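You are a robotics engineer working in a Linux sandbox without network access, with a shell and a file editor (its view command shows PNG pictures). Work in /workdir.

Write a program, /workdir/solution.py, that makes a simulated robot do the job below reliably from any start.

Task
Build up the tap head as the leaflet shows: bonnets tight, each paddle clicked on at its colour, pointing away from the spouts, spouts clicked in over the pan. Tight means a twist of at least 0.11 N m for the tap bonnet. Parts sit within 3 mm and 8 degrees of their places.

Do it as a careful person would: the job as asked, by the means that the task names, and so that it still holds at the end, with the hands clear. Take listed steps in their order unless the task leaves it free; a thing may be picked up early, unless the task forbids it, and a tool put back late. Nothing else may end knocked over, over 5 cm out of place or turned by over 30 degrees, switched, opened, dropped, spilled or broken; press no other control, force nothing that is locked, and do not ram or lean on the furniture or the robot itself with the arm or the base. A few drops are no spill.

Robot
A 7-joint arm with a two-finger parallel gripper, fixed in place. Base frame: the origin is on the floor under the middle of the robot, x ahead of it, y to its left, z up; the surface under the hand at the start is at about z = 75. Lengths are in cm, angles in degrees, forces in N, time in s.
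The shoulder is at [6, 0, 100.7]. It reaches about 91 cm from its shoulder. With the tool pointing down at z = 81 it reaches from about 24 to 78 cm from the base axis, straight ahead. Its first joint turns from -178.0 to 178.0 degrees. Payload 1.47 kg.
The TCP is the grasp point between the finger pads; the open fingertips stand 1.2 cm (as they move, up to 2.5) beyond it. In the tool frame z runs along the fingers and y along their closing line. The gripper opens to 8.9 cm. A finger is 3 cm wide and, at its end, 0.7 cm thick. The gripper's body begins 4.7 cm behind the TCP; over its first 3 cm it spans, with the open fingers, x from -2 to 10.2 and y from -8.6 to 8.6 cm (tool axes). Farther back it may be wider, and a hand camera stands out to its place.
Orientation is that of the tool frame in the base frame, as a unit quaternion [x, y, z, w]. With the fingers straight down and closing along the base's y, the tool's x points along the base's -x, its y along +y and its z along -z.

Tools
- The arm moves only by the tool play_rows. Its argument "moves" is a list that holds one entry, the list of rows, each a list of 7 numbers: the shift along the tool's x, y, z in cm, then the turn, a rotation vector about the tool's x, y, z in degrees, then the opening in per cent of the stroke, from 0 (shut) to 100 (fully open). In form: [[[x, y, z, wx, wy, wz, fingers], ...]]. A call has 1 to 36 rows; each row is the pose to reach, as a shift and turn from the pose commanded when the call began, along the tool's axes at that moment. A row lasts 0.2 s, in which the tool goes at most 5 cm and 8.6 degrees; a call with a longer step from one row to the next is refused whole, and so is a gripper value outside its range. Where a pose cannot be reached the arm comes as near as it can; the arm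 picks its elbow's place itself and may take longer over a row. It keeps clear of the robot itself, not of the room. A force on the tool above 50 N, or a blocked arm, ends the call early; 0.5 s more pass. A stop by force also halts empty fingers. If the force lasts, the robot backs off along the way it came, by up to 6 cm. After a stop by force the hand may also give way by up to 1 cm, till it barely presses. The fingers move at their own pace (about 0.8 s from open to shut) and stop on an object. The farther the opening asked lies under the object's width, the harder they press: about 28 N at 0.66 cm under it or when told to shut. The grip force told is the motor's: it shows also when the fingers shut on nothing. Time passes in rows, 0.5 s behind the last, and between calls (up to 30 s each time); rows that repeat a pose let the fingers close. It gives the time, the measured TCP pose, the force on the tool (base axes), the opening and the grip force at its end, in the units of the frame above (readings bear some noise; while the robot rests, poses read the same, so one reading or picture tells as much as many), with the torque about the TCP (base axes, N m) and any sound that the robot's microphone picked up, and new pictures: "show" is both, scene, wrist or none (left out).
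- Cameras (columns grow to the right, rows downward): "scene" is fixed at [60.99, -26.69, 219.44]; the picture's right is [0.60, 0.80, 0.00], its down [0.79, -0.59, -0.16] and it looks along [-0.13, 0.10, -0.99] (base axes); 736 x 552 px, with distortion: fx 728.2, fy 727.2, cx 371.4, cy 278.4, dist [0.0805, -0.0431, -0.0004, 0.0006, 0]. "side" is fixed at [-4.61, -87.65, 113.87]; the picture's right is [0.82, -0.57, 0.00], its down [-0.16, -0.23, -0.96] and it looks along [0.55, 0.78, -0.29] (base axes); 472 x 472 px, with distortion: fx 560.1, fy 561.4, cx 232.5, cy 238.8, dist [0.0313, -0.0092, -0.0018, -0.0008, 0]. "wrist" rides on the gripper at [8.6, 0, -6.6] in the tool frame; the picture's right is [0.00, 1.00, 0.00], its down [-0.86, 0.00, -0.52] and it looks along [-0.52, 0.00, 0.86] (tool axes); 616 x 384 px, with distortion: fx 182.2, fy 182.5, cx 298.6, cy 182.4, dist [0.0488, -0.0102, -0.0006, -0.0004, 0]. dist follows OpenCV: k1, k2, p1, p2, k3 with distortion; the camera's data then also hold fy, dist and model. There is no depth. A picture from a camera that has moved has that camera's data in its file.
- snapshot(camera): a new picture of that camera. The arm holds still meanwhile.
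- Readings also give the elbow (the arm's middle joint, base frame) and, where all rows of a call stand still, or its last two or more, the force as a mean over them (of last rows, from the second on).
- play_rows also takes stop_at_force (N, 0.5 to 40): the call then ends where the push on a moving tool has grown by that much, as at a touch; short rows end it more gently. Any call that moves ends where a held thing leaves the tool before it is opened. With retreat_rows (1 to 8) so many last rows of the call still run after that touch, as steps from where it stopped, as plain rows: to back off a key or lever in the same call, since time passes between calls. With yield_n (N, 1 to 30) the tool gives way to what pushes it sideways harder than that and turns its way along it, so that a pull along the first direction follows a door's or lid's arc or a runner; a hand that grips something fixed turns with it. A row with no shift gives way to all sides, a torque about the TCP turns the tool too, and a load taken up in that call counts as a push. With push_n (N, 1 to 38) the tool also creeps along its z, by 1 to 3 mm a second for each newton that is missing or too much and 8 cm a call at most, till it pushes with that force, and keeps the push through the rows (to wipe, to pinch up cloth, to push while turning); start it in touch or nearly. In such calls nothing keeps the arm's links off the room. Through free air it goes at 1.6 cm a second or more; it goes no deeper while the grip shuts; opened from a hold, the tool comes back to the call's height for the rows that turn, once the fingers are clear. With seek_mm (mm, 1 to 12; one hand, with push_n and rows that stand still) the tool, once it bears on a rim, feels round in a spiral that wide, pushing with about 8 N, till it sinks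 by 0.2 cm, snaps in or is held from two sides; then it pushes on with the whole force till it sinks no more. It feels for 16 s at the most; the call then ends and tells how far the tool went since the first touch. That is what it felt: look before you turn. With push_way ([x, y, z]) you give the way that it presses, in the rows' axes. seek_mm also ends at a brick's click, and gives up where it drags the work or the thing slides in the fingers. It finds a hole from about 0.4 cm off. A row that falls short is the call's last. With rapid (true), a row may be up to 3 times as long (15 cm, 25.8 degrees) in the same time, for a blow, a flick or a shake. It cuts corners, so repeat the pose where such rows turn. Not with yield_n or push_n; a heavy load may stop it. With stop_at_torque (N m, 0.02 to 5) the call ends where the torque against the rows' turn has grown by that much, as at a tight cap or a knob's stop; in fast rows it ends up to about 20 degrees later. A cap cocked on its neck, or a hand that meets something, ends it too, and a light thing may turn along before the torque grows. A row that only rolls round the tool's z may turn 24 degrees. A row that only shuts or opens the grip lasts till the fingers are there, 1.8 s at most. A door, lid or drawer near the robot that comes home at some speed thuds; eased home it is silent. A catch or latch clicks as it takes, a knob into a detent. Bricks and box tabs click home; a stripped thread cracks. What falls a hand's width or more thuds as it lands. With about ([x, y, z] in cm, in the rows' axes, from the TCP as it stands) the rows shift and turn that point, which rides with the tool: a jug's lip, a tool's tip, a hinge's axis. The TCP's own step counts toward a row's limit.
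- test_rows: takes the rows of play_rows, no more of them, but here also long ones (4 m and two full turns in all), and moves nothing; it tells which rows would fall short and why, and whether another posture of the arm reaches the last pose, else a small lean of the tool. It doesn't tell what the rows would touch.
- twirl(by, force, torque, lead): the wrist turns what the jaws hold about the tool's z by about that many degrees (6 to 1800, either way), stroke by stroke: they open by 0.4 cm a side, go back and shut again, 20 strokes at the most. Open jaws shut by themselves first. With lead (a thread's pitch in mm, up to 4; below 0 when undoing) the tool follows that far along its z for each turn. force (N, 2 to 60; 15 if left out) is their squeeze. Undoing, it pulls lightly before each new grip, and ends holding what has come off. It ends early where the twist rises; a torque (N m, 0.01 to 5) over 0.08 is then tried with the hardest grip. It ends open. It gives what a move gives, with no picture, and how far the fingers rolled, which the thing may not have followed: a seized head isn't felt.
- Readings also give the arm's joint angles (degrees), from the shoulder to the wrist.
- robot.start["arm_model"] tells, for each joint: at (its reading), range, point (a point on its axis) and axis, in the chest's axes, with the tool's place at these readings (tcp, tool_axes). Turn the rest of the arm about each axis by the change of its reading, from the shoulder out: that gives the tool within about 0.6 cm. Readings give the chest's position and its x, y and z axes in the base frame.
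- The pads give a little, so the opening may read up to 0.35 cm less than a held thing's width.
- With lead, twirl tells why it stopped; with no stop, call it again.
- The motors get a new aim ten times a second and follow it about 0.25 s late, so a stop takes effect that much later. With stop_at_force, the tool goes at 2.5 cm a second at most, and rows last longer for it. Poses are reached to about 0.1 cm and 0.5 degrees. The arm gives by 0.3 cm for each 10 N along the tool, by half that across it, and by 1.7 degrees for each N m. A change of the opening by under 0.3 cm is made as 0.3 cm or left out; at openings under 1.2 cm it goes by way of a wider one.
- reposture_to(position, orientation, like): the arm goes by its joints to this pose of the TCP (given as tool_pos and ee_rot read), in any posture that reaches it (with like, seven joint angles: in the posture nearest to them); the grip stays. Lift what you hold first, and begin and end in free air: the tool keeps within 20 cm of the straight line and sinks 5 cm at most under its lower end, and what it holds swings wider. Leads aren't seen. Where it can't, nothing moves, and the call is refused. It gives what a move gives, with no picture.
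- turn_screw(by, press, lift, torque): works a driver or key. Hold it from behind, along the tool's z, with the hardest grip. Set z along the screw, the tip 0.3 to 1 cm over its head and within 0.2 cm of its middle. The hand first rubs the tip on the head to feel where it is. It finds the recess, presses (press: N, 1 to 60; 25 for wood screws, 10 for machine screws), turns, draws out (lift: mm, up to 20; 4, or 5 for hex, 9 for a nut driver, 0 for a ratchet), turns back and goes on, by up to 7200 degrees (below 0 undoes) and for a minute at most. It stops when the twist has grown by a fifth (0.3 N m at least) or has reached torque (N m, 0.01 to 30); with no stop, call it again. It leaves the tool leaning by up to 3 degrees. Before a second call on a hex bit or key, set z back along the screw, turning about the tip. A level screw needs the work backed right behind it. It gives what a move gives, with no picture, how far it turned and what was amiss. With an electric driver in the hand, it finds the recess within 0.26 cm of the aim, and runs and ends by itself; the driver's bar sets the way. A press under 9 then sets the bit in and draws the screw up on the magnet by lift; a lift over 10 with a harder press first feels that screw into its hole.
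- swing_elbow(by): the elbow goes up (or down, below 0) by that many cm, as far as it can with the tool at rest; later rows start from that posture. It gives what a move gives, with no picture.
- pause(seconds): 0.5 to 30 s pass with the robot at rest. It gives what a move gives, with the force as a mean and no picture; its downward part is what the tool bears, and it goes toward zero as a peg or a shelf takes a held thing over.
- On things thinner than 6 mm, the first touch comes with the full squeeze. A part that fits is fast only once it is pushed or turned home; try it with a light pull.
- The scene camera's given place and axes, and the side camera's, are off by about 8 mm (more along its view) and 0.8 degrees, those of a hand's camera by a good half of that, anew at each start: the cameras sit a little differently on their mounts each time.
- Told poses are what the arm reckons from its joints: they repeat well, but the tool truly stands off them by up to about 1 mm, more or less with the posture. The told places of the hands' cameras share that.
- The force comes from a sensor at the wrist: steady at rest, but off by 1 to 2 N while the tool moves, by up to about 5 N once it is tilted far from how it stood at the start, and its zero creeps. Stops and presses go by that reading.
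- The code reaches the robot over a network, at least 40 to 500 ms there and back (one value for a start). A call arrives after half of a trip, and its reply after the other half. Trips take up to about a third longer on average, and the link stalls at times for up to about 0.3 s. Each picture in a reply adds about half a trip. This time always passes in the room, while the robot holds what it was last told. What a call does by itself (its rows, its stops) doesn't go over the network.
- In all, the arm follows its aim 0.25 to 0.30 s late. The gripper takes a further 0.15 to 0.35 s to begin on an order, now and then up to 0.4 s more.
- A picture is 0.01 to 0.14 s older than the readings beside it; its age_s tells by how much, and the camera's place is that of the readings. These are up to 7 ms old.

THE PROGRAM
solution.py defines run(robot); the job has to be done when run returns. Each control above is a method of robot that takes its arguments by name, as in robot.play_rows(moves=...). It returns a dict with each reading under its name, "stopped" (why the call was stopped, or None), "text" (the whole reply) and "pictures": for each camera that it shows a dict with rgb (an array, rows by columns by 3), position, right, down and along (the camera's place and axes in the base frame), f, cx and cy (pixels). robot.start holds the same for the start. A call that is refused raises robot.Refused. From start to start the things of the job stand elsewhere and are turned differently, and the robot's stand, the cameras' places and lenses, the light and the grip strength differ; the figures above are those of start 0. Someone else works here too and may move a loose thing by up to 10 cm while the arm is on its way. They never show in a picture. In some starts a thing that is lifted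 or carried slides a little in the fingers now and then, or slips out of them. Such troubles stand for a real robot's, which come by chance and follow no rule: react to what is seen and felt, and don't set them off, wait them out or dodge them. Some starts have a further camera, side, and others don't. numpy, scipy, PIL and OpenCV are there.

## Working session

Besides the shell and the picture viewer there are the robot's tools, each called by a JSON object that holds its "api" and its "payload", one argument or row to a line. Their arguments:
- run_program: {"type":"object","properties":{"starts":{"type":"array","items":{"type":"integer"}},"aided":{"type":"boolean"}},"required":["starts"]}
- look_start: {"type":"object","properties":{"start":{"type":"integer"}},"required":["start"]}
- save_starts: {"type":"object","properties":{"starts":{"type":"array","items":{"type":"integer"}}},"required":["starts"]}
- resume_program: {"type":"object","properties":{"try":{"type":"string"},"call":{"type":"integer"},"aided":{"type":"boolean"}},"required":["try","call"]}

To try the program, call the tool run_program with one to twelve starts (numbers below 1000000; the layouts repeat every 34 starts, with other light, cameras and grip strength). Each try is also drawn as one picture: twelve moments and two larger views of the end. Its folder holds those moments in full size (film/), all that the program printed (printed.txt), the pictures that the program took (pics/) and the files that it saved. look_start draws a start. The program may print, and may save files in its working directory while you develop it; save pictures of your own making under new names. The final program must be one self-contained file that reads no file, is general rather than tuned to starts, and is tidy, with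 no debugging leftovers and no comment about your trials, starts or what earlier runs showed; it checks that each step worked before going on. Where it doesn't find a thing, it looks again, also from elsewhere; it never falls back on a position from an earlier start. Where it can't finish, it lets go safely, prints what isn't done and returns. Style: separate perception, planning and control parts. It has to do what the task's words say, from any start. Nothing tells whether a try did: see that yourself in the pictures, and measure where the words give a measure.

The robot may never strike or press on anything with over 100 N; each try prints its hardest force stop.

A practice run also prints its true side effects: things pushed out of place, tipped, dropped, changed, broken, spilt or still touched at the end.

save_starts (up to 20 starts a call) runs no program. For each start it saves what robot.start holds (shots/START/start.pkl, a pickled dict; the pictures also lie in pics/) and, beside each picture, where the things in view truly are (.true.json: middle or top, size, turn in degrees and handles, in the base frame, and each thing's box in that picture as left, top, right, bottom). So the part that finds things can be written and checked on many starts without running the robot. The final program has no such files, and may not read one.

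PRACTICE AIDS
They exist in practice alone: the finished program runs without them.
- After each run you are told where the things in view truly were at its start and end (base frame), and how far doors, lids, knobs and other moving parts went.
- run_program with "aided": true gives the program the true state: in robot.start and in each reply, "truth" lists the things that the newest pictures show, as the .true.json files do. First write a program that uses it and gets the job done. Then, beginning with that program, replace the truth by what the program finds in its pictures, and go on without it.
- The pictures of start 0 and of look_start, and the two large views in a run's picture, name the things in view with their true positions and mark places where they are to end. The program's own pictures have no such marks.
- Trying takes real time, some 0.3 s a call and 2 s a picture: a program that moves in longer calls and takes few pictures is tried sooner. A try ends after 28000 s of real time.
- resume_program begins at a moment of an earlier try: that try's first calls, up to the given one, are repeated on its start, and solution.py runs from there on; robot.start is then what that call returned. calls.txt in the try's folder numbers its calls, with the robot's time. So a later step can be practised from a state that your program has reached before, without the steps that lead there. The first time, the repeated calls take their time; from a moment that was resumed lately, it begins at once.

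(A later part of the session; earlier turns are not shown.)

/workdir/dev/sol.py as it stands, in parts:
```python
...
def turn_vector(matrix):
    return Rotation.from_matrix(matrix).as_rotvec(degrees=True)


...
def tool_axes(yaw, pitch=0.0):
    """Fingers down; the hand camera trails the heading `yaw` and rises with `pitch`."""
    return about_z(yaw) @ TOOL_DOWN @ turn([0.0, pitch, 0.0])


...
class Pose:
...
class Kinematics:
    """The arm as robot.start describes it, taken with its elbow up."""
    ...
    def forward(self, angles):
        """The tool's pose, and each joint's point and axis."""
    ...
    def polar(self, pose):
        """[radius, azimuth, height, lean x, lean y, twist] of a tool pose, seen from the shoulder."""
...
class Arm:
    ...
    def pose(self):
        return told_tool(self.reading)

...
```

```bash
cd /workdir; ls; wc -l src/*.py dev/*.py
```

```text
dev
pics
runs
shots
solution.py
src
start0
v
  130 src/00_head.py
  126 src/10_view.py
  127 src/20_taphead.py
   80 src/50_kin.py
   89 src/70_arm.py
   65 src/80_job.py
   39 dev/ba0.py
   57 dev/base.py
    8 dev/build.py
   21 dev/cam.py
   19 dev/meas.py
    8 dev/sheet.py
   33 dev/shim.py
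  617 dev/sol.py
 1419 total
```

```bash
cd /workdir; cat src/00_head.py src/10_view.py src/20_taphead.py
```

```text
"""Builds up the dispenser tap head: pan, grille, plungers, springs, bonnets, paddles, spouts.

Lengths are in cm, angles in degrees, forces in N. The file has four parts: geometry,
perception (hand camera), planning (grasps, free places, paths) and control (arm and job).
"""
from dataclasses import dataclass, field, replace

import cv2
import numpy as np
from scipy.optimize import least_squares, minimize
from scipy.spatial.transform import Rotation

# =============================================================================
# Geometry
# =============================================================================

UP = np.array([0.0, 0.0, 1.0])
TOOL_DOWN = np.diag([-1.0, 1.0, -1.0])
BENCH_Z = 75.0
FULL_OPENING = 8.87

# The tap head, in its own frame: origin on the bench under the middle valve,
# x away from the pan, y along the row of valves.
VALVE_YS = (8.5, 0.0, -8.5)
DECK_Z = 4.0
NECK_Z = 6.9
MARK_X, MARK_DY, MARK_SIDE = -2.4, -2.8, 1.4
SOCKET_X, SOCKET_RADIUS = -4.0, 0.55
POCKET_X, POCKET_Z = -10.15, 0.6
COLOURS = ("red", "yellow", "blue")


class Trouble(Exception):
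    """A step did not work out."""


def unit(v):
    return np.asarray(v, float) / np.linalg.norm(v)


def wrap(angle):
    return (angle + 180.0) % 360.0 - 180.0


def heading(v):
    return float(np.degrees(np.arctan2(v[1], v[0])))


def turn(vector):
    """Rotation matrix of a rotation vector in degrees."""
    return cv2.Rodrigues(np.radians(np.asarray(vector, float)))[0]


def turn_vector(matrix):
    return Rotation.from_matrix(matrix).as_rotvec(degrees=True)


def about_z(angle):
    return turn([0.0, 0.0, angle])


def tool_axes(yaw, pitch=0.0):
    """Fingers down; the hand camera trails the heading `yaw` and rises with `pitch`."""
    return about_z(yaw) @ TOOL_DOWN @ turn([0.0, pitch, 0.0])


def fingertip_reach(opening):
    """How far the fingertips stand beyond the TCP: they swing on 5.5 cm links."""
    return float(np.sqrt(5.5 ** 2 - (opening / 2 - 0.89) ** 2)) - 3.0


@dataclass(frozen=True)
class Pose:
    p: np.ndarray
    R: np.ndarray

    @staticmethod
    def flat(x, y, z, yaw=0.0):
        return Pose(np.array([x, y, z], float), about_z(yaw))

    @property
    def yaw(self):
        return heading(self.R[:, 0])

    def at(self, points):
        return np.asarray(points, float) @ self.R.T + self.p

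    def local(self, points):
        return (np.asarray(points, float) - self.p) @ self.R

    def inverse(self):
        return Pose(-self.R.T @ self.p, self.R.T)

    def __matmul__(self, other):
        return Pose(self.at(other.p), self.R @ other.R)

    def shifted(self, offset):
        return Pose(self.p + np.asarray(offset, float), self.R)

    def raised(self, height):
        return self.shifted(height * UP)

    def at_height(self, z):
        return self.raised(z - self.p[2])


def box(x, y, z):
    return np.array([[a, b, c] for a in x for b in y for c in z], float)


def ring(radius, z, count=24):
    a = np.arange(count) * 2 * np.pi / count
    return np.stack([radius * np.cos(a), radius * np.sin(a), np.full(count, float(z))], 1)


def cylinder(radius, low, high):
    return np.vstack([ring(radius, low), ring(radius, high)])


def finger_solids(opening):
    """Convex pieces of the two fingers and their links, in the tool frame."""
    pad, tip = opening / 2, fingertip_reach(opening)
    one = [box((-1.5, 1.5), (pad, pad + 0.7), (tip - 1.8, tip)),
           box((-1.5, 1.5), (pad, pad + 1.15), (tip - 5.4, tip - 1.8)),
           np.vstack([box((-1.8, 1.8), (pad + 0.3, pad + 1.6), (tip - 4.1,)),
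                      box((-1.8, 1.8), (pad + 0.3, pad + 4.3), (tip - 6.4,)),
                      box((-1.8, 1.8), (1.0, max(6.5, pad + 4.3)), (-6.0,))])]
    return one + [solid * [1, -1, 1] for solid in one]


# =============================================================================
# Perception: pictures
# =============================================================================

@dataclass
class Rig:
    """What is known of the hand camera; refined once the tap head has been seen."""
    mount: Pose                                  # the told camera frame in the tool frame
    error: Pose = field(default_factory=lambda: Pose(np.zeros(3), np.eye(3)))
    wood: np.ndarray = None                      # chroma of the bench top
    white: np.ndarray = None                     # chroma of the tap head's deck


def told_camera(picture):
    u, _, vt = np.linalg.svd(np.array([picture["right"], picture["down"], picture["along"]]).T)
    return Pose(np.array(picture["position"], float), u @ vt)


def told_tool(reading):
    return Pose(np.array(reading["tool_pos"], float), Rotation.from_quat(reading["ee_rot"]).as_matrix())


def chroma(rgb):
    """Log ratios red/green and blue/green, which shade and exposure leave alone."""
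    log = np.log(np.asarray(rgb, np.float32) + 6.0)
    return np.stack([log[..., 0] - log[..., 1], log[..., 2] - log[..., 1]], -1)


def ramp(value, zero, one):
    return np.clip((value - zero) / (one - zero), 0.0, 1.0).astype(np.float32)


def lookup(image, pixels, outside=0.0):
    """Bilinear samples of an image at an array of (column, row) positions."""
    flat = np.asarray(pixels, np.float32).reshape(-1, 2)
    count = len(flat)
    grid = np.resize(flat, (count // 1024 + 1, min(count, 1024), 2))
    values = cv2.remap(image, grid, None, cv2.INTER_LINEAR,
                       borderMode=cv2.BORDER_CONSTANT, borderValue=(outside,) * 4)
    values = values.reshape((-1,) + image.shape[2:])[:count]
    return values.reshape(pixels.shape[:-1] + image.shape[2:])


def plane_grid(pose, half_x, half_y, step):
    """Points on the x-y plane of a pose; the first index runs along its x."""
    xs, ys = (np.arange(-round(h / step), round(h / step) + 1) * step for h in (half_x, half_y))
    x, y = np.meshgrid(xs, ys, indexing="ij")
    return pose.at(np.stack([x, y, np.zeros_like(x)], -1))


class View:
    """One picture of the hand camera with its geometry."""

    def __init__(self, picture, opening, rig):
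        self.rgb = np.asarray(picture["rgb"], np.float32)[..., :3]
        self.told = told_camera(picture)
        self.opening, self.rig = opening, rig
        self.focal = np.array([picture["f"], picture.get("fy", picture["f"])], float)
        self.centre = np.array([picture["cx"], picture["cy"]], float)
        self.dist = np.array(picture.get("dist", np.zeros(5)), float)
        self._maps = {}

    @property
    def camera(self):
        return self.told @ self.rig.error

    @property
    def tool(self):
        return self.told @ self.rig.mount.inverse()

    def project(self, points, camera=None):
        q = (camera or self.camera).local(points)
        depth = np.maximum(q[..., 2], 0.1)
        x, y = q[..., 0] / depth, q[..., 1] / depth
        r2 = np.minimum(x * x + y * y, 4.0)
        k1, k2, p1, p2, k3 = self.dist
        gain = 1 + r2 * (k1 + r2 * (k2 + r2 * k3))
        bent = np.stack([x * gain + 2 * p1 * x * y + p2 * (r2 + 2 * x * x),
                         y * gain + p1 * (r2 + 2 * y * y) + 2 * p2 * x * y], -1)
        return np.where(q[..., 2:] > 0.1, np.clip(bent, -20, 20) * self.focal + self.centre, -4000.0)

    def on_level(self, pixels, z):
        """Where the rays through some pixels meet the level z."""
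        bent = (np.asarray(pixels, float).reshape(-1, 1, 2) - self.centre) / self.focal
        straight = cv2.undistortPointsIter(bent, np.eye(3), self.dist, None, None, (3, 30, 1e-6))
        rays = np.c_[straight.reshape(-1, 2), np.ones(len(bent))] @ self.camera.R.T
        return self.camera.p + rays * ((z - self.camera.p[2]) / np.minimum(rays[:, 2:], -1e-3))

    def sample(self, image, points, outside=0.0):
        return lookup(image, self.project(points), outside)

    def paint(self, solids, grow=0):
        """Mask of the pixels that some convex solids cover."""
        mask = np.zeros(self.rgb.shape[:2], np.uint8)
        for solid in solids:
            pixels = self.project(solid)
            pixels = pixels[pixels[:, 0] > -3999]
            if len(pixels) > 2:
                hull = cv2.convexHull(np.round(pixels * 16).astype(np.int32))
                cv2.fillConvexPoly(mask, hull, 1, shift=4)
        return cv2.dilate(mask, np.ones((2 * grow + 1,) * 2, np.uint8))

    def map(self, name):
        """A per-pixel map by its name in PIXEL_MAPS, worked out once."""
        if name not in self._maps:
            self._maps[name] = PIXEL_MAPS[name](self)
        return self._maps[name]

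    def forget(self):
        self._maps.clear()


def open_map(view):
    """1 where the hand itself does not block the picture."""
    body = box((-2.0, 3.9), (-5.5, 5.5), (-4.7, -7.0))
    solids = [view.tool.at(s) for s in finger_solids(view.opening) + [body]]
    return 1.0 - view.paint(solids, 1 if view.rig.wood is not None else 10).astype(np.float32)


PIXEL_MAPS = {
    "open": open_map,
    "chroma": lambda view: chroma(cv2.GaussianBlur(view.rgb, (0, 0), 0.6)),
    "light": lambda view: view.rgb.mean(-1),
}


# =============================================================================
# Perception: the tap head, which also serves to calibrate the hand camera
# =============================================================================

@dataclass
class Head:
    pose: Pose
    colours: tuple                               # colour of each valve, in the order of VALVE_YS

    def spot(self, x, y, z):
        return self.pose @ Pose.flat(x, y, z)


def mark_strength(rgb, colour):
    """How strongly pixels show a mark's colour; linear, so that edges stay in place."""
    red, green, blue = np.moveaxis(rgb, -1, 0)
    return {"red": red - green, "yellow": (red + green) / 2 - blue, "blue": blue - red}[colour]


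def mark_candidates(view, colour):
    """Places on the deck's level of small blobs of one colour amid something pale."""
    red, blue = np.moveaxis(view.map("chroma"), -1, 0)
    mask = {"red": (red > 0.45) & (blue > -0.35),
            "yellow": (blue < -0.75) & (red < 0.5),
            "blue": blue - red > 0.65}[colour]
    _, _, stats, centres = cv2.connectedComponentsWithStats(mask.astype(np.uint8))
    pixels = centres[1:][stats[1:, cv2.CC_STAT_AREA] >= 4]
    if not len(pixels):
        return np.empty((0, 3))
    places = view.on_level(pixels, BENCH_Z + DECK_Z)
    around = view.sample(view.map("chroma"), places[:, None] + ring(1.6, 0, 12))
    pale = (np.abs(around[..., 0] - around[..., 1]) < 0.45).mean(1) > 0.7
    return places[pale & (np.linalg.norm(places - view.camera.p, axis=1) < 60)]


def find_head(view, shoulder):
    """The tap head from its three colour marks in a row, or None."""
    found = [mark_candidates(view, colour) for colour in COLOURS]
    best, best_misfit = None, 1.5
    for index in np.ndindex(*(len(places) for places in found)):
        marks = np.array([places[i] for places, i in zip(found, index)])
        middle = marks.mean(0)
        along = np.linalg.svd(marks - middle)[2][0]
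        if np.cross(middle - shoulder, along)[2] < 0:
            along = -along
        order = np.argsort(-(marks @ along))
        misfit = np.linalg.norm(marks[order] - middle - np.outer(VALVE_YS, along), axis=1).max()
        if misfit < best_misfit:
            pose = Pose.flat(*middle, heading(along) - 90) @ Pose.flat(-MARK_X, -MARK_DY, -DECK_Z)
            best, best_misfit = Head(pose, tuple(COLOURS[i] for i in order)), misfit
    return best


def blob_centre(view, spot, strength, area, search):
    """Pixel of the middle of a flat patch of known area near a spot, or None if it isn't whole."""
    step = 0.06
    points = plane_grid(spot, search, search, step)
    pixels = view.project(points)
    value = strength(lookup(view.rgb, pixels))
    value = value - np.median(value)
    peak = np.percentile(value, 100 * (1 - 0.4 * area / (2 * search) ** 2))
    if peak < 12:
        return None
    count, labels, stats, _ = cv2.connectedComponentsWithStats((value > peak / 2).astype(np.uint8))
    label = 1 + np.argmin(np.abs(stats[1:count, cv2.CC_STAT_AREA] * step ** 2 - area))
    sides = stats[label, 2:4] * step
    if abs(stats[label, cv2.CC_STAT_AREA] * step ** 2 / area - 1) > 0.3 or sides.max() > 1.3 * sides.min():
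        return None
    near = cv2.dilate((labels == label).astype(np.uint8), np.ones((7, 7), np.uint8))
    if (lookup(view.map("open"), pixels)[near > 0] < 0.99).any():
        return None
    weight = ramp(value / peak, 0.25, 0.75) * near
    return view.project((points * weight[..., None]).sum((0, 1)) / weight.sum())


def head_features(view, head, search=1.4):
    """(point in the head's frame, pixel) of each colour mark and spout socket that shows whole."""
    wanted = []
    for y, colour in zip(VALVE_YS, head.colours):
        wanted.append(((MARK_X, y + MARK_DY, DECK_Z), lambda rgb, c=colour: mark_strength(rgb, c),
                       MARK_SIDE ** 2, search))
        wanted.append(((SOCKET_X, y, DECK_Z), lambda rgb: -rgb.mean(-1),
                       np.pi * SOCKET_RADIUS ** 2, search - 0.3))
    seen = [(np.array(point), blob_centre(view, head.spot(*point), *how)) for point, *how in wanted]
    return [(point, pixel) for point, pixel in seen if pixel is not None]


def calibrate(views, head, rig):
    """Fits the camera's mounting error and the head's pose together. Gives the misfit in pixels."""
    def unpack(v):
        return Pose(v[:3], turn(v[3:6])), Pose.flat(*v[6:])

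    prior = np.array([0.6, 0.6, 0.8, 0.8, 0.8, 0.8])
    values = np.r_[rig.error.p, turn_vector(rig.error.R), head.pose.p, head.pose.yaw]
    misfit = np.inf
    for search in (2.4, 1.4, 1.4):
        seen = [(view, *map(np.array, zip(*found))) for view in views
                if (found := head_features(view, head, search))]
        if sum(len(points) for _, points, _ in seen) < 2 * len(views):
            return np.inf

        def residuals(v):
            error, pose = unpack(v)
            off = [(view.project(pose.at(points), view.told @ error) - pixels).ravel()
                   for view, points, pixels in seen]
            return np.concatenate(off + [0.3 * v[:6] / prior, [0.3 * (v[8] - BENCH_Z) / 0.15]])

        result = least_squares(residuals, values, loss="soft_l1", f_scale=0.4)
        values, misfit = result.x, float(np.median(np.abs(result.fun)))
        rig.error, head.pose = unpack(values)
    return misfit


def learn_colours(views, head, rig):
    """Takes the chroma of the deck and of the bench from pictures of the head."""
    deck = head.pose.at([[x, y, DECK_Z] for x in (-1, 0, 1) for y in (-12, -4.25, 4.25, 12)])
    bench = plane_grid(head.spot(-8, 0, 0), 18, 35, 1.0).reshape(-1, 3)
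    whites, others = [], []
    for view in views:
        for points, samples in ((deck, whites), (bench, others)):
            samples.append(view.sample(view.map("chroma"), points)[view.sample(view.map("open"), points) > 0.99])
        view.forget()
    rig.white = np.median(np.vstack(whites), 0)
    others = np.vstack(others)
    rig.wood = np.median(others[(others - rig.white) @ [1.0, -1.0] > 0.35], 0)
```

```bash
cd /workdir; cat src/50_kin.py src/70_arm.py src/80_job.py dev/build.py dev/shim.py dev/sheet.py
```

```text
# =============================================================================
# Planning: the arm's reach and its paths
# =============================================================================

class Kinematics:
    """The arm as robot.start describes it, taken with its elbow up."""

    def __init__(self, start):
        model = start["arm_model"]
        chest = Pose(np.array(start["chest position"], float), np.array(start["chest axes"], float).T)
        self.zero = np.array(model["at"], float)
        self.limits = np.array(model["range"], float)
        self.points = chest.at(model["point"])
        self.axes = np.array(model["axis"], float) @ chest.R.T
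        self.tool = chest @ Pose(np.array(model["tcp"], float), np.array(model["tool_axes"], float).T)
        self.shoulder = self.points[0]

    def forward(self, angles):
        """The tool's pose, and each joint's point and axis."""
        moved = Pose(np.zeros(3), np.eye(3))
        points, axes = [], []
        for point, axis, change in zip(self.points, self.axes, angles - self.zero):
            points.append(moved.at(point))
            axes.append(moved.R @ axis)
            rotation = turn(axis * change)
            moved = moved @ Pose(point - rotation @ point, rotation)
        return moved @ self.tool, np.array(points), np.array(axes)

    def polar(self, pose):
        """[radius, azimuth, height, lean x, lean y, twist] of a tool pose, seen from the shoulder."""
        offset = pose.p - self.shoulder
        azimuth = heading(offset)
        R = about_z(-azimuth) @ pose.R
        across = np.cross(-UP, R[:, 2])
        lean = np.degrees(np.arctan2(np.linalg.norm(across), -R[2, 2])) * across / (np.linalg.norm(across) + 1e-12)
        twist = heading((turn(-lean) @ R @ TOOL_DOWN)[:, 0]) % 360
        return np.array([np.hypot(*offset[:2]), azimuth, pose.p[2], lean[0], lean[1], twist])

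    def from_polar(self, values):
        radius, azimuth, z, lean_x, lean_y, twist = values
        swing = about_z(azimuth)
        return Pose(np.r_[(self.shoulder + radius * swing[:, 0])[:2], z],
                    swing @ turn([lean_x, lean_y, 0.0]) @ tool_axes(twist))

    def solve(self, pose):
        """Joint angles for a pose, clear of the joints' ends and of full stretch, or None."""
        radius, azimuth, *_, twist = self.polar(pose)
        angles = np.array([azimuth, radius - 35.0, 0.0, 190.0 - 1.6 * radius, 0.0, 55.0, 180.0 - twist])
        freedom = np.array([1.0, 1.0, 0.2, 1.0, 1.0, 1.0, 1.0])
        for _ in range(25):
            tool, points, axes = self.forward(angles)
            error = np.r_[pose.p - tool.p, 20 * np.radians(turn_vector(pose.R @ tool.R.T))]
            if np.linalg.norm(error) < 0.1:
                inside = (angles > self.limits[:, 0] + 7) & (angles < self.limits[:, 1] - 7)
                return angles if inside.all() and angles[3] > 38 and abs(angles[4]) < 100 else None
            jacobian = np.hstack([np.cross(axes, tool.p - points), 20 * axes]).T * freedom
            step = np.degrees(jacobian.T @ np.linalg.solve(jacobian @ jacobian.T + 0.5 * np.eye(6), error))
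            angles = angles + freedom * step * min(1.0, 25 / np.abs(step).max())
        return None

    def reaches(self, *poses):
        return all(self.solve(pose) is not None for pose in poses)

    def arc(self, start, goal, wrist):
        """Poses along a sweep round the shoulder that keeps the wrist within its range."""
        a, b = self.polar(start), self.polar(goal)
        a[5] += 360 * round((180 - wrist - a[5]) / 360)
        b[1] = a[1] + wrap(b[1] - a[1])
        size = np.abs(b - a)
        count = 1 + int(size @ [1 / 2, max(a[0], b[0]) / 110, 1 / 2, 1 / 3, 1 / 3, 1 / 3])
        return [self.from_polar(a + (b - a) * k / count) for k in range(1, count + 1)]


def line(start, goal, step=2.0):
    """Poses along a straight move."""
    shift, spin = goal.p - start.p, turn_vector(goal.R @ start.R.T)
    count = 1 + int(max(np.linalg.norm(shift) / step, np.linalg.norm(spin) / 3.0))
    return [Pose(start.p + shift * k / count, turn(spin * k / count) @ start.R) for k in range(1, count + 1)]


# =============================================================================
# Control: the arm
# =============================================================================

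class Arm:
    """Turns poses in the base frame into calls of the robot, and keeps track of what it was told."""

    def __init__(self, robot):
        self.robot = robot
        self.reading = robot.start
        self.kinematics = Kinematics(robot.start)
        self.aim = told_tool(robot.start)
        self.grip = FULL_OPENING
        self.mounts = [self.aim.inverse() @ told_camera(robot.start["pictures"]["wrist"])]
        self.rig = Rig(self.mounts[0])
        self.bumped = False

    @property
    def pose(self):
        return told_tool(self.reading)

    @property
    def opening(self):
        return self.reading["opening"]

    @property
    def force(self):
        return np.array(self.reading.get("mean force", self.reading["ft_force"]), float)

    def look(self):
        picture = self.robot.snapshot(camera="wrist")["pictures"]["wrist"]
        return View(picture, self.opening, self.rig)

    def average_mount(self, view):
        """Evens out the noise of the tool readings in the camera's told mount."""
        self.mounts.append(self.pose.inverse() @ view.told)
        self.rig.mount = Pose(np.mean([m.p for m in self.mounts], 0),
                              Rotation.from_matrix([m.R for m in self.mounts]).mean().as_matrix())

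    def row(self, pose):
        relative = self.aim.inverse() @ pose
        return np.r_[relative.p, turn_vector(relative.R), np.clip(100 * self.grip / FULL_OPENING, 0, 100)]

    def play(self, poses, **options):
        """One call of play_rows. True if it ran to its end."""
        self.reading = self.robot.play_rows(moves=[[self.row(pose).tolist() for pose in poses]], **options)
        stopped = bool(self.reading["stopped"])
        self.aim = self.pose if stopped or "push_n" in options or "yield_n" in options else poses[-1]
        return not stopped

    def follow(self, poses, speed=4.6):
        """Runs through a path in free air in few calls; a pose given twice is a corner to be met."""
        path = list(poses)
        while path:
            rows, last = [], np.zeros(6)
            while path and len(rows) < 35 and np.linalg.norm(last[3:]) < 150:
                pose = path.pop(0)
                while path and path[0] is not pose and (not rows or rows[-1] is not pose):
                    step = self.row(path[0])[:6] - last
                    if np.linalg.norm(step[:3]) > speed or np.linalg.norm(step[3:]) > 8.0:
                        break
                    pose = path.pop(0)
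                rows.append(pose)
                last = self.row(pose)[:6]
            if not self.play(rows + rows[-1:] * (not path)):
                raise Trouble("the arm was stopped: " + str(self.reading["stopped"]))
            off = self.aim.inverse() @ self.pose
            if np.linalg.norm(off.p) > 0.3 or np.linalg.norm(turn_vector(off.R)) > 0.8:
                self.aim = self.pose
                if np.linalg.norm(off.p) > 1.5 or np.linalg.norm(turn_vector(off.R)) > 5:
                    raise Trouble("the arm fell short of a pose")

    def move(self, goal, speed=4.6):
        self.follow(line(self.aim, goal, min(speed, 2.0) / 1.01), speed)

    def travel(self, goal, height):
        """Up to a safe height, round to the goal and down to it."""
        start = self.aim.at_height(max(height, self.aim.p[2]))
        above = goal.at_height(max(height, goal.p[2]))
        path = []
        if start.p[2] > self.aim.p[2] + 0.01:
            path += line(self.aim, start)
            path += path[-1:]
        path += self.kinematics.arc(start, above, self.reading["joint angles"][6])
        if above.p[2] > goal.p[2] + 0.01:
            path += path[-1:] + line(above, goal)
        self.follow(path)


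class Job:
    def __init__(self, robot):
        self.arm = Arm(robot)
        self.kin = self.arm.kinematics
        self.rig = self.arm.rig
        self.head = None

    def viewpoint(self, camera_place, pitch):
        """A reachable tool pose that has the hand camera at a place, or as near it as can be."""
        outward = unit((camera_place - self.kin.shoulder) * [1, 1, 0])
        for shift in (0, -3, 3, -6, 6, -10, 10, -15, 15, -20, -26):
            for lean in (pitch, pitch - 12, pitch + 12, pitch - 24):
                R = tool_axes(heading(outward) + 180, lean)
                pose = Pose(camera_place + shift * outward - R @ self.rig.mount.p, R)
                if self.kin.reaches(pose):
                    return pose
        raise Trouble("no pose to look from")

    def locate_head(self):
        azimuth = heading(self.arm.pose.p - self.kin.shoulder)
        for swing in (None, 0, -35, 35, -70, 70, -105, 105):
            if swing is not None:
                place = self.kin.shoulder + about_z(azimuth + swing)[:, 0] * 44
                self.arm.travel(self.viewpoint(np.r_[place[:2], BENCH_Z + 36], 25), BENCH_Z + 26)
            self.head = find_head(self.arm.look(), self.kin.shoulder)
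            if self.head and self.calibrate():
                return
        raise Trouble("the tap head was not found")

    def calibrate(self):
        views = []
        for yaw, pitch, distance in ((180, 20, 24), (60, 0, 21), (100, 25, 19), (140, -15, 22), (180, 0, 19),
                                     (220, -15, 22), (260, 25, 19), (300, 0, 21)):
            R = tool_axes(self.head.pose.yaw + yaw, pitch)
            camera = self.head.pose.at([-4.0, -1.4, DECK_Z]) - distance * (R @ self.rig.mount.R[:, 2])
            pose = Pose(camera - R @ self.rig.mount.p, R)
            if not self.kin.reaches(pose):
                continue
            self.arm.travel(pose, BENCH_Z + (14 if views else 26))
            views.append(self.arm.look())
            self.arm.average_mount(views[-1])
            if len(views) == 1:
                self.head = find_head(views[0], self.kin.shoulder)
                if not self.head:
                    return False
        misfit = calibrate(views, self.head, self.rig)
        print("calib", misfit, self.rig.error.p.round(3), turn_vector(self.rig.error.R).round(2), self.head.pose.p.round(2), round(self.head.pose.yaw, 2), len(views))
        if len(views) < 5 or misfit > 0.6:
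            return False
        learn_colours(views, self.head, self.rig)
        return True

    def survey(self):
        views = []
        for x, pitch, ys in ((3, 25, (-42, -21, 0, 21, 42)), (-16, 10, (42, 21, 0, -21, -42))):
            for y in ys:
                self.arm.travel(self.viewpoint(self.head.pose.at([x, y, 27]), pitch), BENCH_Z + 17)
                views.append(self.arm.look())
        return views


def run(robot):
    job = Job(robot)
    job.locate_head()
    job.survey()
import glob,sys
s=''.join(open(f).read() for f in sorted(glob.glob('/workdir/src/*.py')))
open('/workdir/dev/sol.py','w').write(s)
if 'lib' not in sys.argv:
    for a in sys.argv[1:]:
        if a.endswith('.py'): s+='\n'+open(a).read()
    if 'final' not in sys.argv: s+=open('/workdir/dev/shim.py').read()
    open('/workdir/solution.py','w').write(s)


# ---- development recorder (not part of the final program) ----
import pickle as _pickle, time as _time, traceback as _tb, sys as _sys
class _Recorder:
    def __init__(self, robot):
        self._r = robot; self.start = robot.start; self.Refused = robot.Refused
        self.log = [("start", {}, self._pack(robot.start), "")]
    def _pack(self, r):
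        r = dict(r)
        r["pictures"] = {c: {**p, "rgb": cv2.imencode(".png", np.asarray(p["rgb"]))[1]} for c, p in (r.get("pictures") or {}).items()}
        return r
    def __getattr__(self, name):
        def call(**kw):
            r = getattr(self._r, name)(**kw)
            where = ">".join(f.name for f in _tb.extract_stack()[:-1] if f.filename.endswith("solution.py"))
            self.log.append((name, kw, self._pack(r), where))
            return r
        return call
_run = run
def run(robot):
    rec = _Recorder(robot); t = _time.time()
    import builtins, io
    lines = []; real = builtins.print
    def quiet(*a, **k):
        s = io.StringIO(); real(*a, file=s, **k); lines.append(f"[{len(rec.log)-1}] " + s.getvalue())
    builtins.print = quiet
    try:
        _run(rec)
    finally:
        builtins.print = real
        _pickle.dump(rec.log, open("log.pkl", "wb")); open("out.txt", "w").write("".join(lines))
        print("real", round(_time.time() - t), "cpu", round(_time.process_time()), "|", lines[-1][:200] if lines else "")
import sys,pickle,numpy as np,cv2
from PIL import Image
def sheet(ims,out,cols=3,scale=1.,gain=1.):
    ims=[np.clip(cv2.resize(i,None,fx=scale,fy=scale,interpolation=cv2.INTER_CUBIC)*float(gain),0,255).astype(np.uint8) for i in ims]
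    h=max(i.shape[0] for i in ims);w=max(i.shape[1] for i in ims)
    M=np.zeros((h*((len(ims)+cols-1)//cols),w*cols,3),np.uint8)
    for k,i in enumerate(ims): M[(k//cols)*h:(k//cols)*h+i.shape[0],(k%cols)*w:(k%cols)*w+i.shape[1]]=i
    Image.fromarray(M).save(out)
```

View /workdir/start0/pics/000_scene.png

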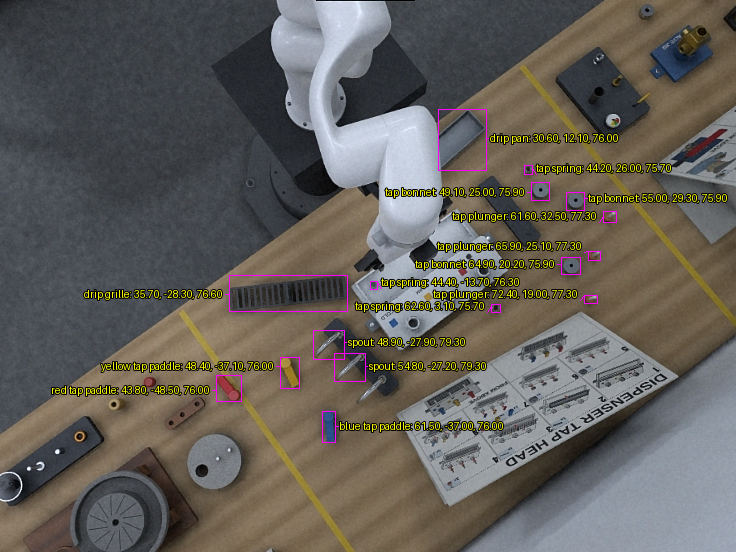

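```bash
cd /workdir; python -c "
import pickle,numpy as np
s=pickle.load(open('shots/0/start.pkl','rb'))
print(s.keys()); m=s['arm_model']
for k in m: print(k,m[k])
"; ls runs; ls shots/0 shots/0/pics; cat shots/0/pics/*scene*.true.json | head -c 1500
```

```text
dict_keys(['stopped', 'text', 'clock', 'tool_pos', 'ee_rot', 'ft_force', 'moment', 'opening', 'grip_force', 'joint angles', 'elbow', 'chest position', 'chest axes', 'pictures', 'arm_model'])
at [-46.14, -15.43, 27.62, 109.38, 7.24, 84.42, 160.07]
range [[-175.0, 175.0], [-116.0, 118.0], [-175.0, 175.0], [-3.0, 181.0], [-175.0, 175.0], [-95.0, 178.0], [-175.0, 175.0]]
point [[6.0, 0.0, 0.0], [6.0, 0.0, 0.0], [0.6, 5.62, 28.24], [5.46, 4.07, 29.48], [38.51, -6.98, 33.8], [38.51, -6.98, 33.8], [45.65, -9.57, 24.09]]
axis [[0.0, 0.0, 1.0], [0.721, 0.6929, 0.0], [-0.1843, 0.1918, 0.964], [0.3292, 0.9362, -0.1233], [0.9348, -0.3416, -0.0975], [0.3434, 0.9392, 0.0021], [0.0005, 0.002, -1.0]]
slides [False, False, False, False, False, False, False]
tcp [45.66, -9.54, 9.11]
tool_axes [[-1.0, 0.0026, -0.0005], [0.0026, 1.0, 0.0021], [0.0005, 0.002, -1.0]]
003_start0
004_start0
005_start0
006_start0
007_start0
008_start0
009_start0
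010_start0
011_start0
012_start0
013_start0
shots/0:
pics
start.pkl

shots/0/pics:
000_scene.json
000_scene.png
000_scene.true.json
000_side.json
000_side.png
000_side.true.json
000_wrist.json
000_wrist.png
000_wrist.true.json
{"time_s": 0.0, "things": [{"name": "drip pan", "centre": [30.6, 12.1, 76.0], "size": [24.0, 5.6, 2.0], "yaw": -85.0, "tilt": 0, "foot_top_z": [75.0, 77.0], "box": [438, 109, 486, 170]}, {"name": "drip grille", "centre": [35.7, -28.3, 76.6], "size": [23.1, 4.7, 3.2], "yaw": -120.0, "tilt": 0, "foot_top_z": [75.0, 78.2], "box": [229, 275, 347, 311]}, {"name": "tap plunger", "centre": [65.9, 25.1, 77.3], "size": [1.6, 1.6, 4.6], "yaw": -10.0, "tilt": 0, "foot_top_z": [75.0, 79.6], "box": [588, 251, 600, 260]}, {"name": "tap spring", "centre": [62.6, 3.1, 75.7], "size": [1.4, 1.4, 1.5], "yaw": -145.0, "tilt": 0, "foot_top_z": [75.0, 76.5], "box": [491, 304, 500, 312]}, {"name": "tap plunger", "centre": [61.6, 32.5, 77.3], "size": [1.6, 1.6, 4.6], "yaw": -111.0, "tilt": 0, "foot_top_z": [75.0, 79.6], "box": [603, 211, 616, 222]}, {"name": "tap spring", "centre": [44.2, 26.0, 75.7], "size": [1.4, 1.4, 1.5], "yaw": 5.0, "tilt": 0, "foot_top_z": [75.0, 76.5], "box": [524, 165, 532, 174]}, {"name": "tap plunger", "centre": [72.4, 19.0, 77.3], "size": [1.6, 1.6, 4.6], "yaw": -155.0, "tilt": 0, "foot_top_z": [75.0, 79.6], "box": [584, 295, 597, 303]}, {"name": "tap spring", "centre": [44.4, -13.7, 76.3], "size": [1.4, 1.4, 1.5], "yaw": 55.0, "tilt": 0, "foot_top_z": [75.6, 77.1], "box": [370, 281, 377, 289]}, {"name": "tap bonnet", "centre": [49.1, 25.0, 75.9], "size": [3.1, 3.1, 1.8], "yaw": -164.0, "tilt": 0, "foot_top_z": [75.0, 76.8], "box": [531, 182, 549, 200]}, {"name": "red tap
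```

```bash
cd /workdir; cat > /tmp/ik.py <<'E'
import sys; sys.path.insert(0,'dev')
from sol import *
import pickle
s=pickle.load(open('shots/0/start.pkl','rb'))
k=Kinematics(s)
def solve(self,pose):
        radius, azimuth, *_, twist = self.polar(pose)
        angles = np.array([azimuth, radius - 35.0, 0.0, 190.0 - 1.6 * radius, 0.0, 55.0, 180.0 - twist])
        freedom = np.array([1.0, 1.0, 0.2, 1.0, 1.0, 1.0, 1.0])
        for it in range(60):
            tool, points, axes = self.forward(angles)
            error = np.r_[pose.p - tool.p, 20 * np.radians(turn_vector(pose.R @ tool.R.T))]
            if np.linalg.norm(error) < 0.1:
                return it,angles.round(0)
            jacobian = np.hstack([np.cross(axes, tool.p - points), 20 * axes]).T * freedom
            step = np.degrees(jacobian.T @ np.linalg.solve(jacobian @ jacobian.T + 0.5 * np.eye(6), error))
            angles = angles + freedom * step * min(1.0, 25 / np.abs(step).max())
for z in (77.5,90,105):
  for x in (20,24,27,30,33,36,45,60,70,76,78):
    print(z,x,solve(k,Pose(np.array([x,0,z]),tool_axes(180))))
E
python dev/build.py lib; python /tmp/ik.py
```

```text
77.5 20 (3, array([  0., -73.,  -0., 196.,   0.,  57.,   0.]))
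77.5 24 (2, array([  0., -40.,  -0., 187.,   0.,  34.,   0.]))
77.5 27 (2, array([  0., -28.,  -0., 181.,   0.,  28.,   0.]))
77.5 30 (2, array([ -0., -20.,  -0., 175.,   0.,  25.,   0.]))
77.5 33 (2, array([ -0., -13.,  -0., 169.,   0.,  24.,   0.]))
77.5 36 (2, array([ -0.,  -7.,  -0., 164.,   0.,  24.,   0.]))
77.5 45 (2, array([ -0.,   7.,  -0., 146.,   0.,  27.,   0.]))
77.5 60 (2, array([ -0.,  29.,  -0., 112.,   0.,  39.,   0.]))
77.5 70 (2, array([-0., 46., -0., 83.,  0., 52.,  0.]))
77.5 76 (3, array([-0., 61., -0., 55.,  0., 64.,  0.]))
77.5 78 (3, array([-0., 70., -0., 38.,  0., 72.,  0.]))
90 20 (4, array([  0., -82.,  -0., 177.,   0.,  85.,   0.]))
90 24 (3, array([  0., -66.,  -0., 173.,   0.,  73.,   0.]))
90 27 (3, array([ -0., -55.,  -0., 169.,   0.,  66.,   0.]))
90 30 (3, array([ -0., -45.,  -0., 165.,   0.,  60.,   0.]))
90 33 (3, array([ -0., -37.,  -0., 161.,   0.,  56.,   0.]))
90 36 (2, array([ -0., -29.,  -0., 156.,   0.,  54.,   0.]))
90 45 (2, array([ -0., -10.,  -0., 140.,   0.,  51.,   0.]))
90 60 (1, array([ -0.,  17.,  -0., 107.,   0.,  56.,   0.]))
90 70 (2, array([-0., 37., -0., 76.,  0., 67.,  0.]))
90 76 (3, array([-0., 57., -0., 43.,  0., 81.,  0.]))
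90 78 None
105 20 (5, array([  0., -70.,  -0., 149.,   0., 101.,   0.]))
105 24 (4, array([  0., -61.,  -0., 147.,   0.,  94.,   0.]))
105 27 (4, array([  0., -55.,  -0., 145.,   0.,  90.,   0.]))
105 30 (4, array([ -0., -48.,  -0., 142.,   0.,  86.,   0.]))
105 33 (4, array([ -0., -42.,  -0., 138.,   0.,  83.,   0.]))
105 36 (3, array([ -0., -35.,  -0., 135.,   0.,  81.,   0.]))
105 45 (3, array([ -0., -17.,  -0., 121.,   0.,  76.,   0.]))
105 60 (3, array([-0., 12., -0., 88.,  0., 80.,  0.]))
105 70 (3, array([-0., 39., -0., 48.,  0., 93.,  0.]))
105 76 None
105 78 None
```

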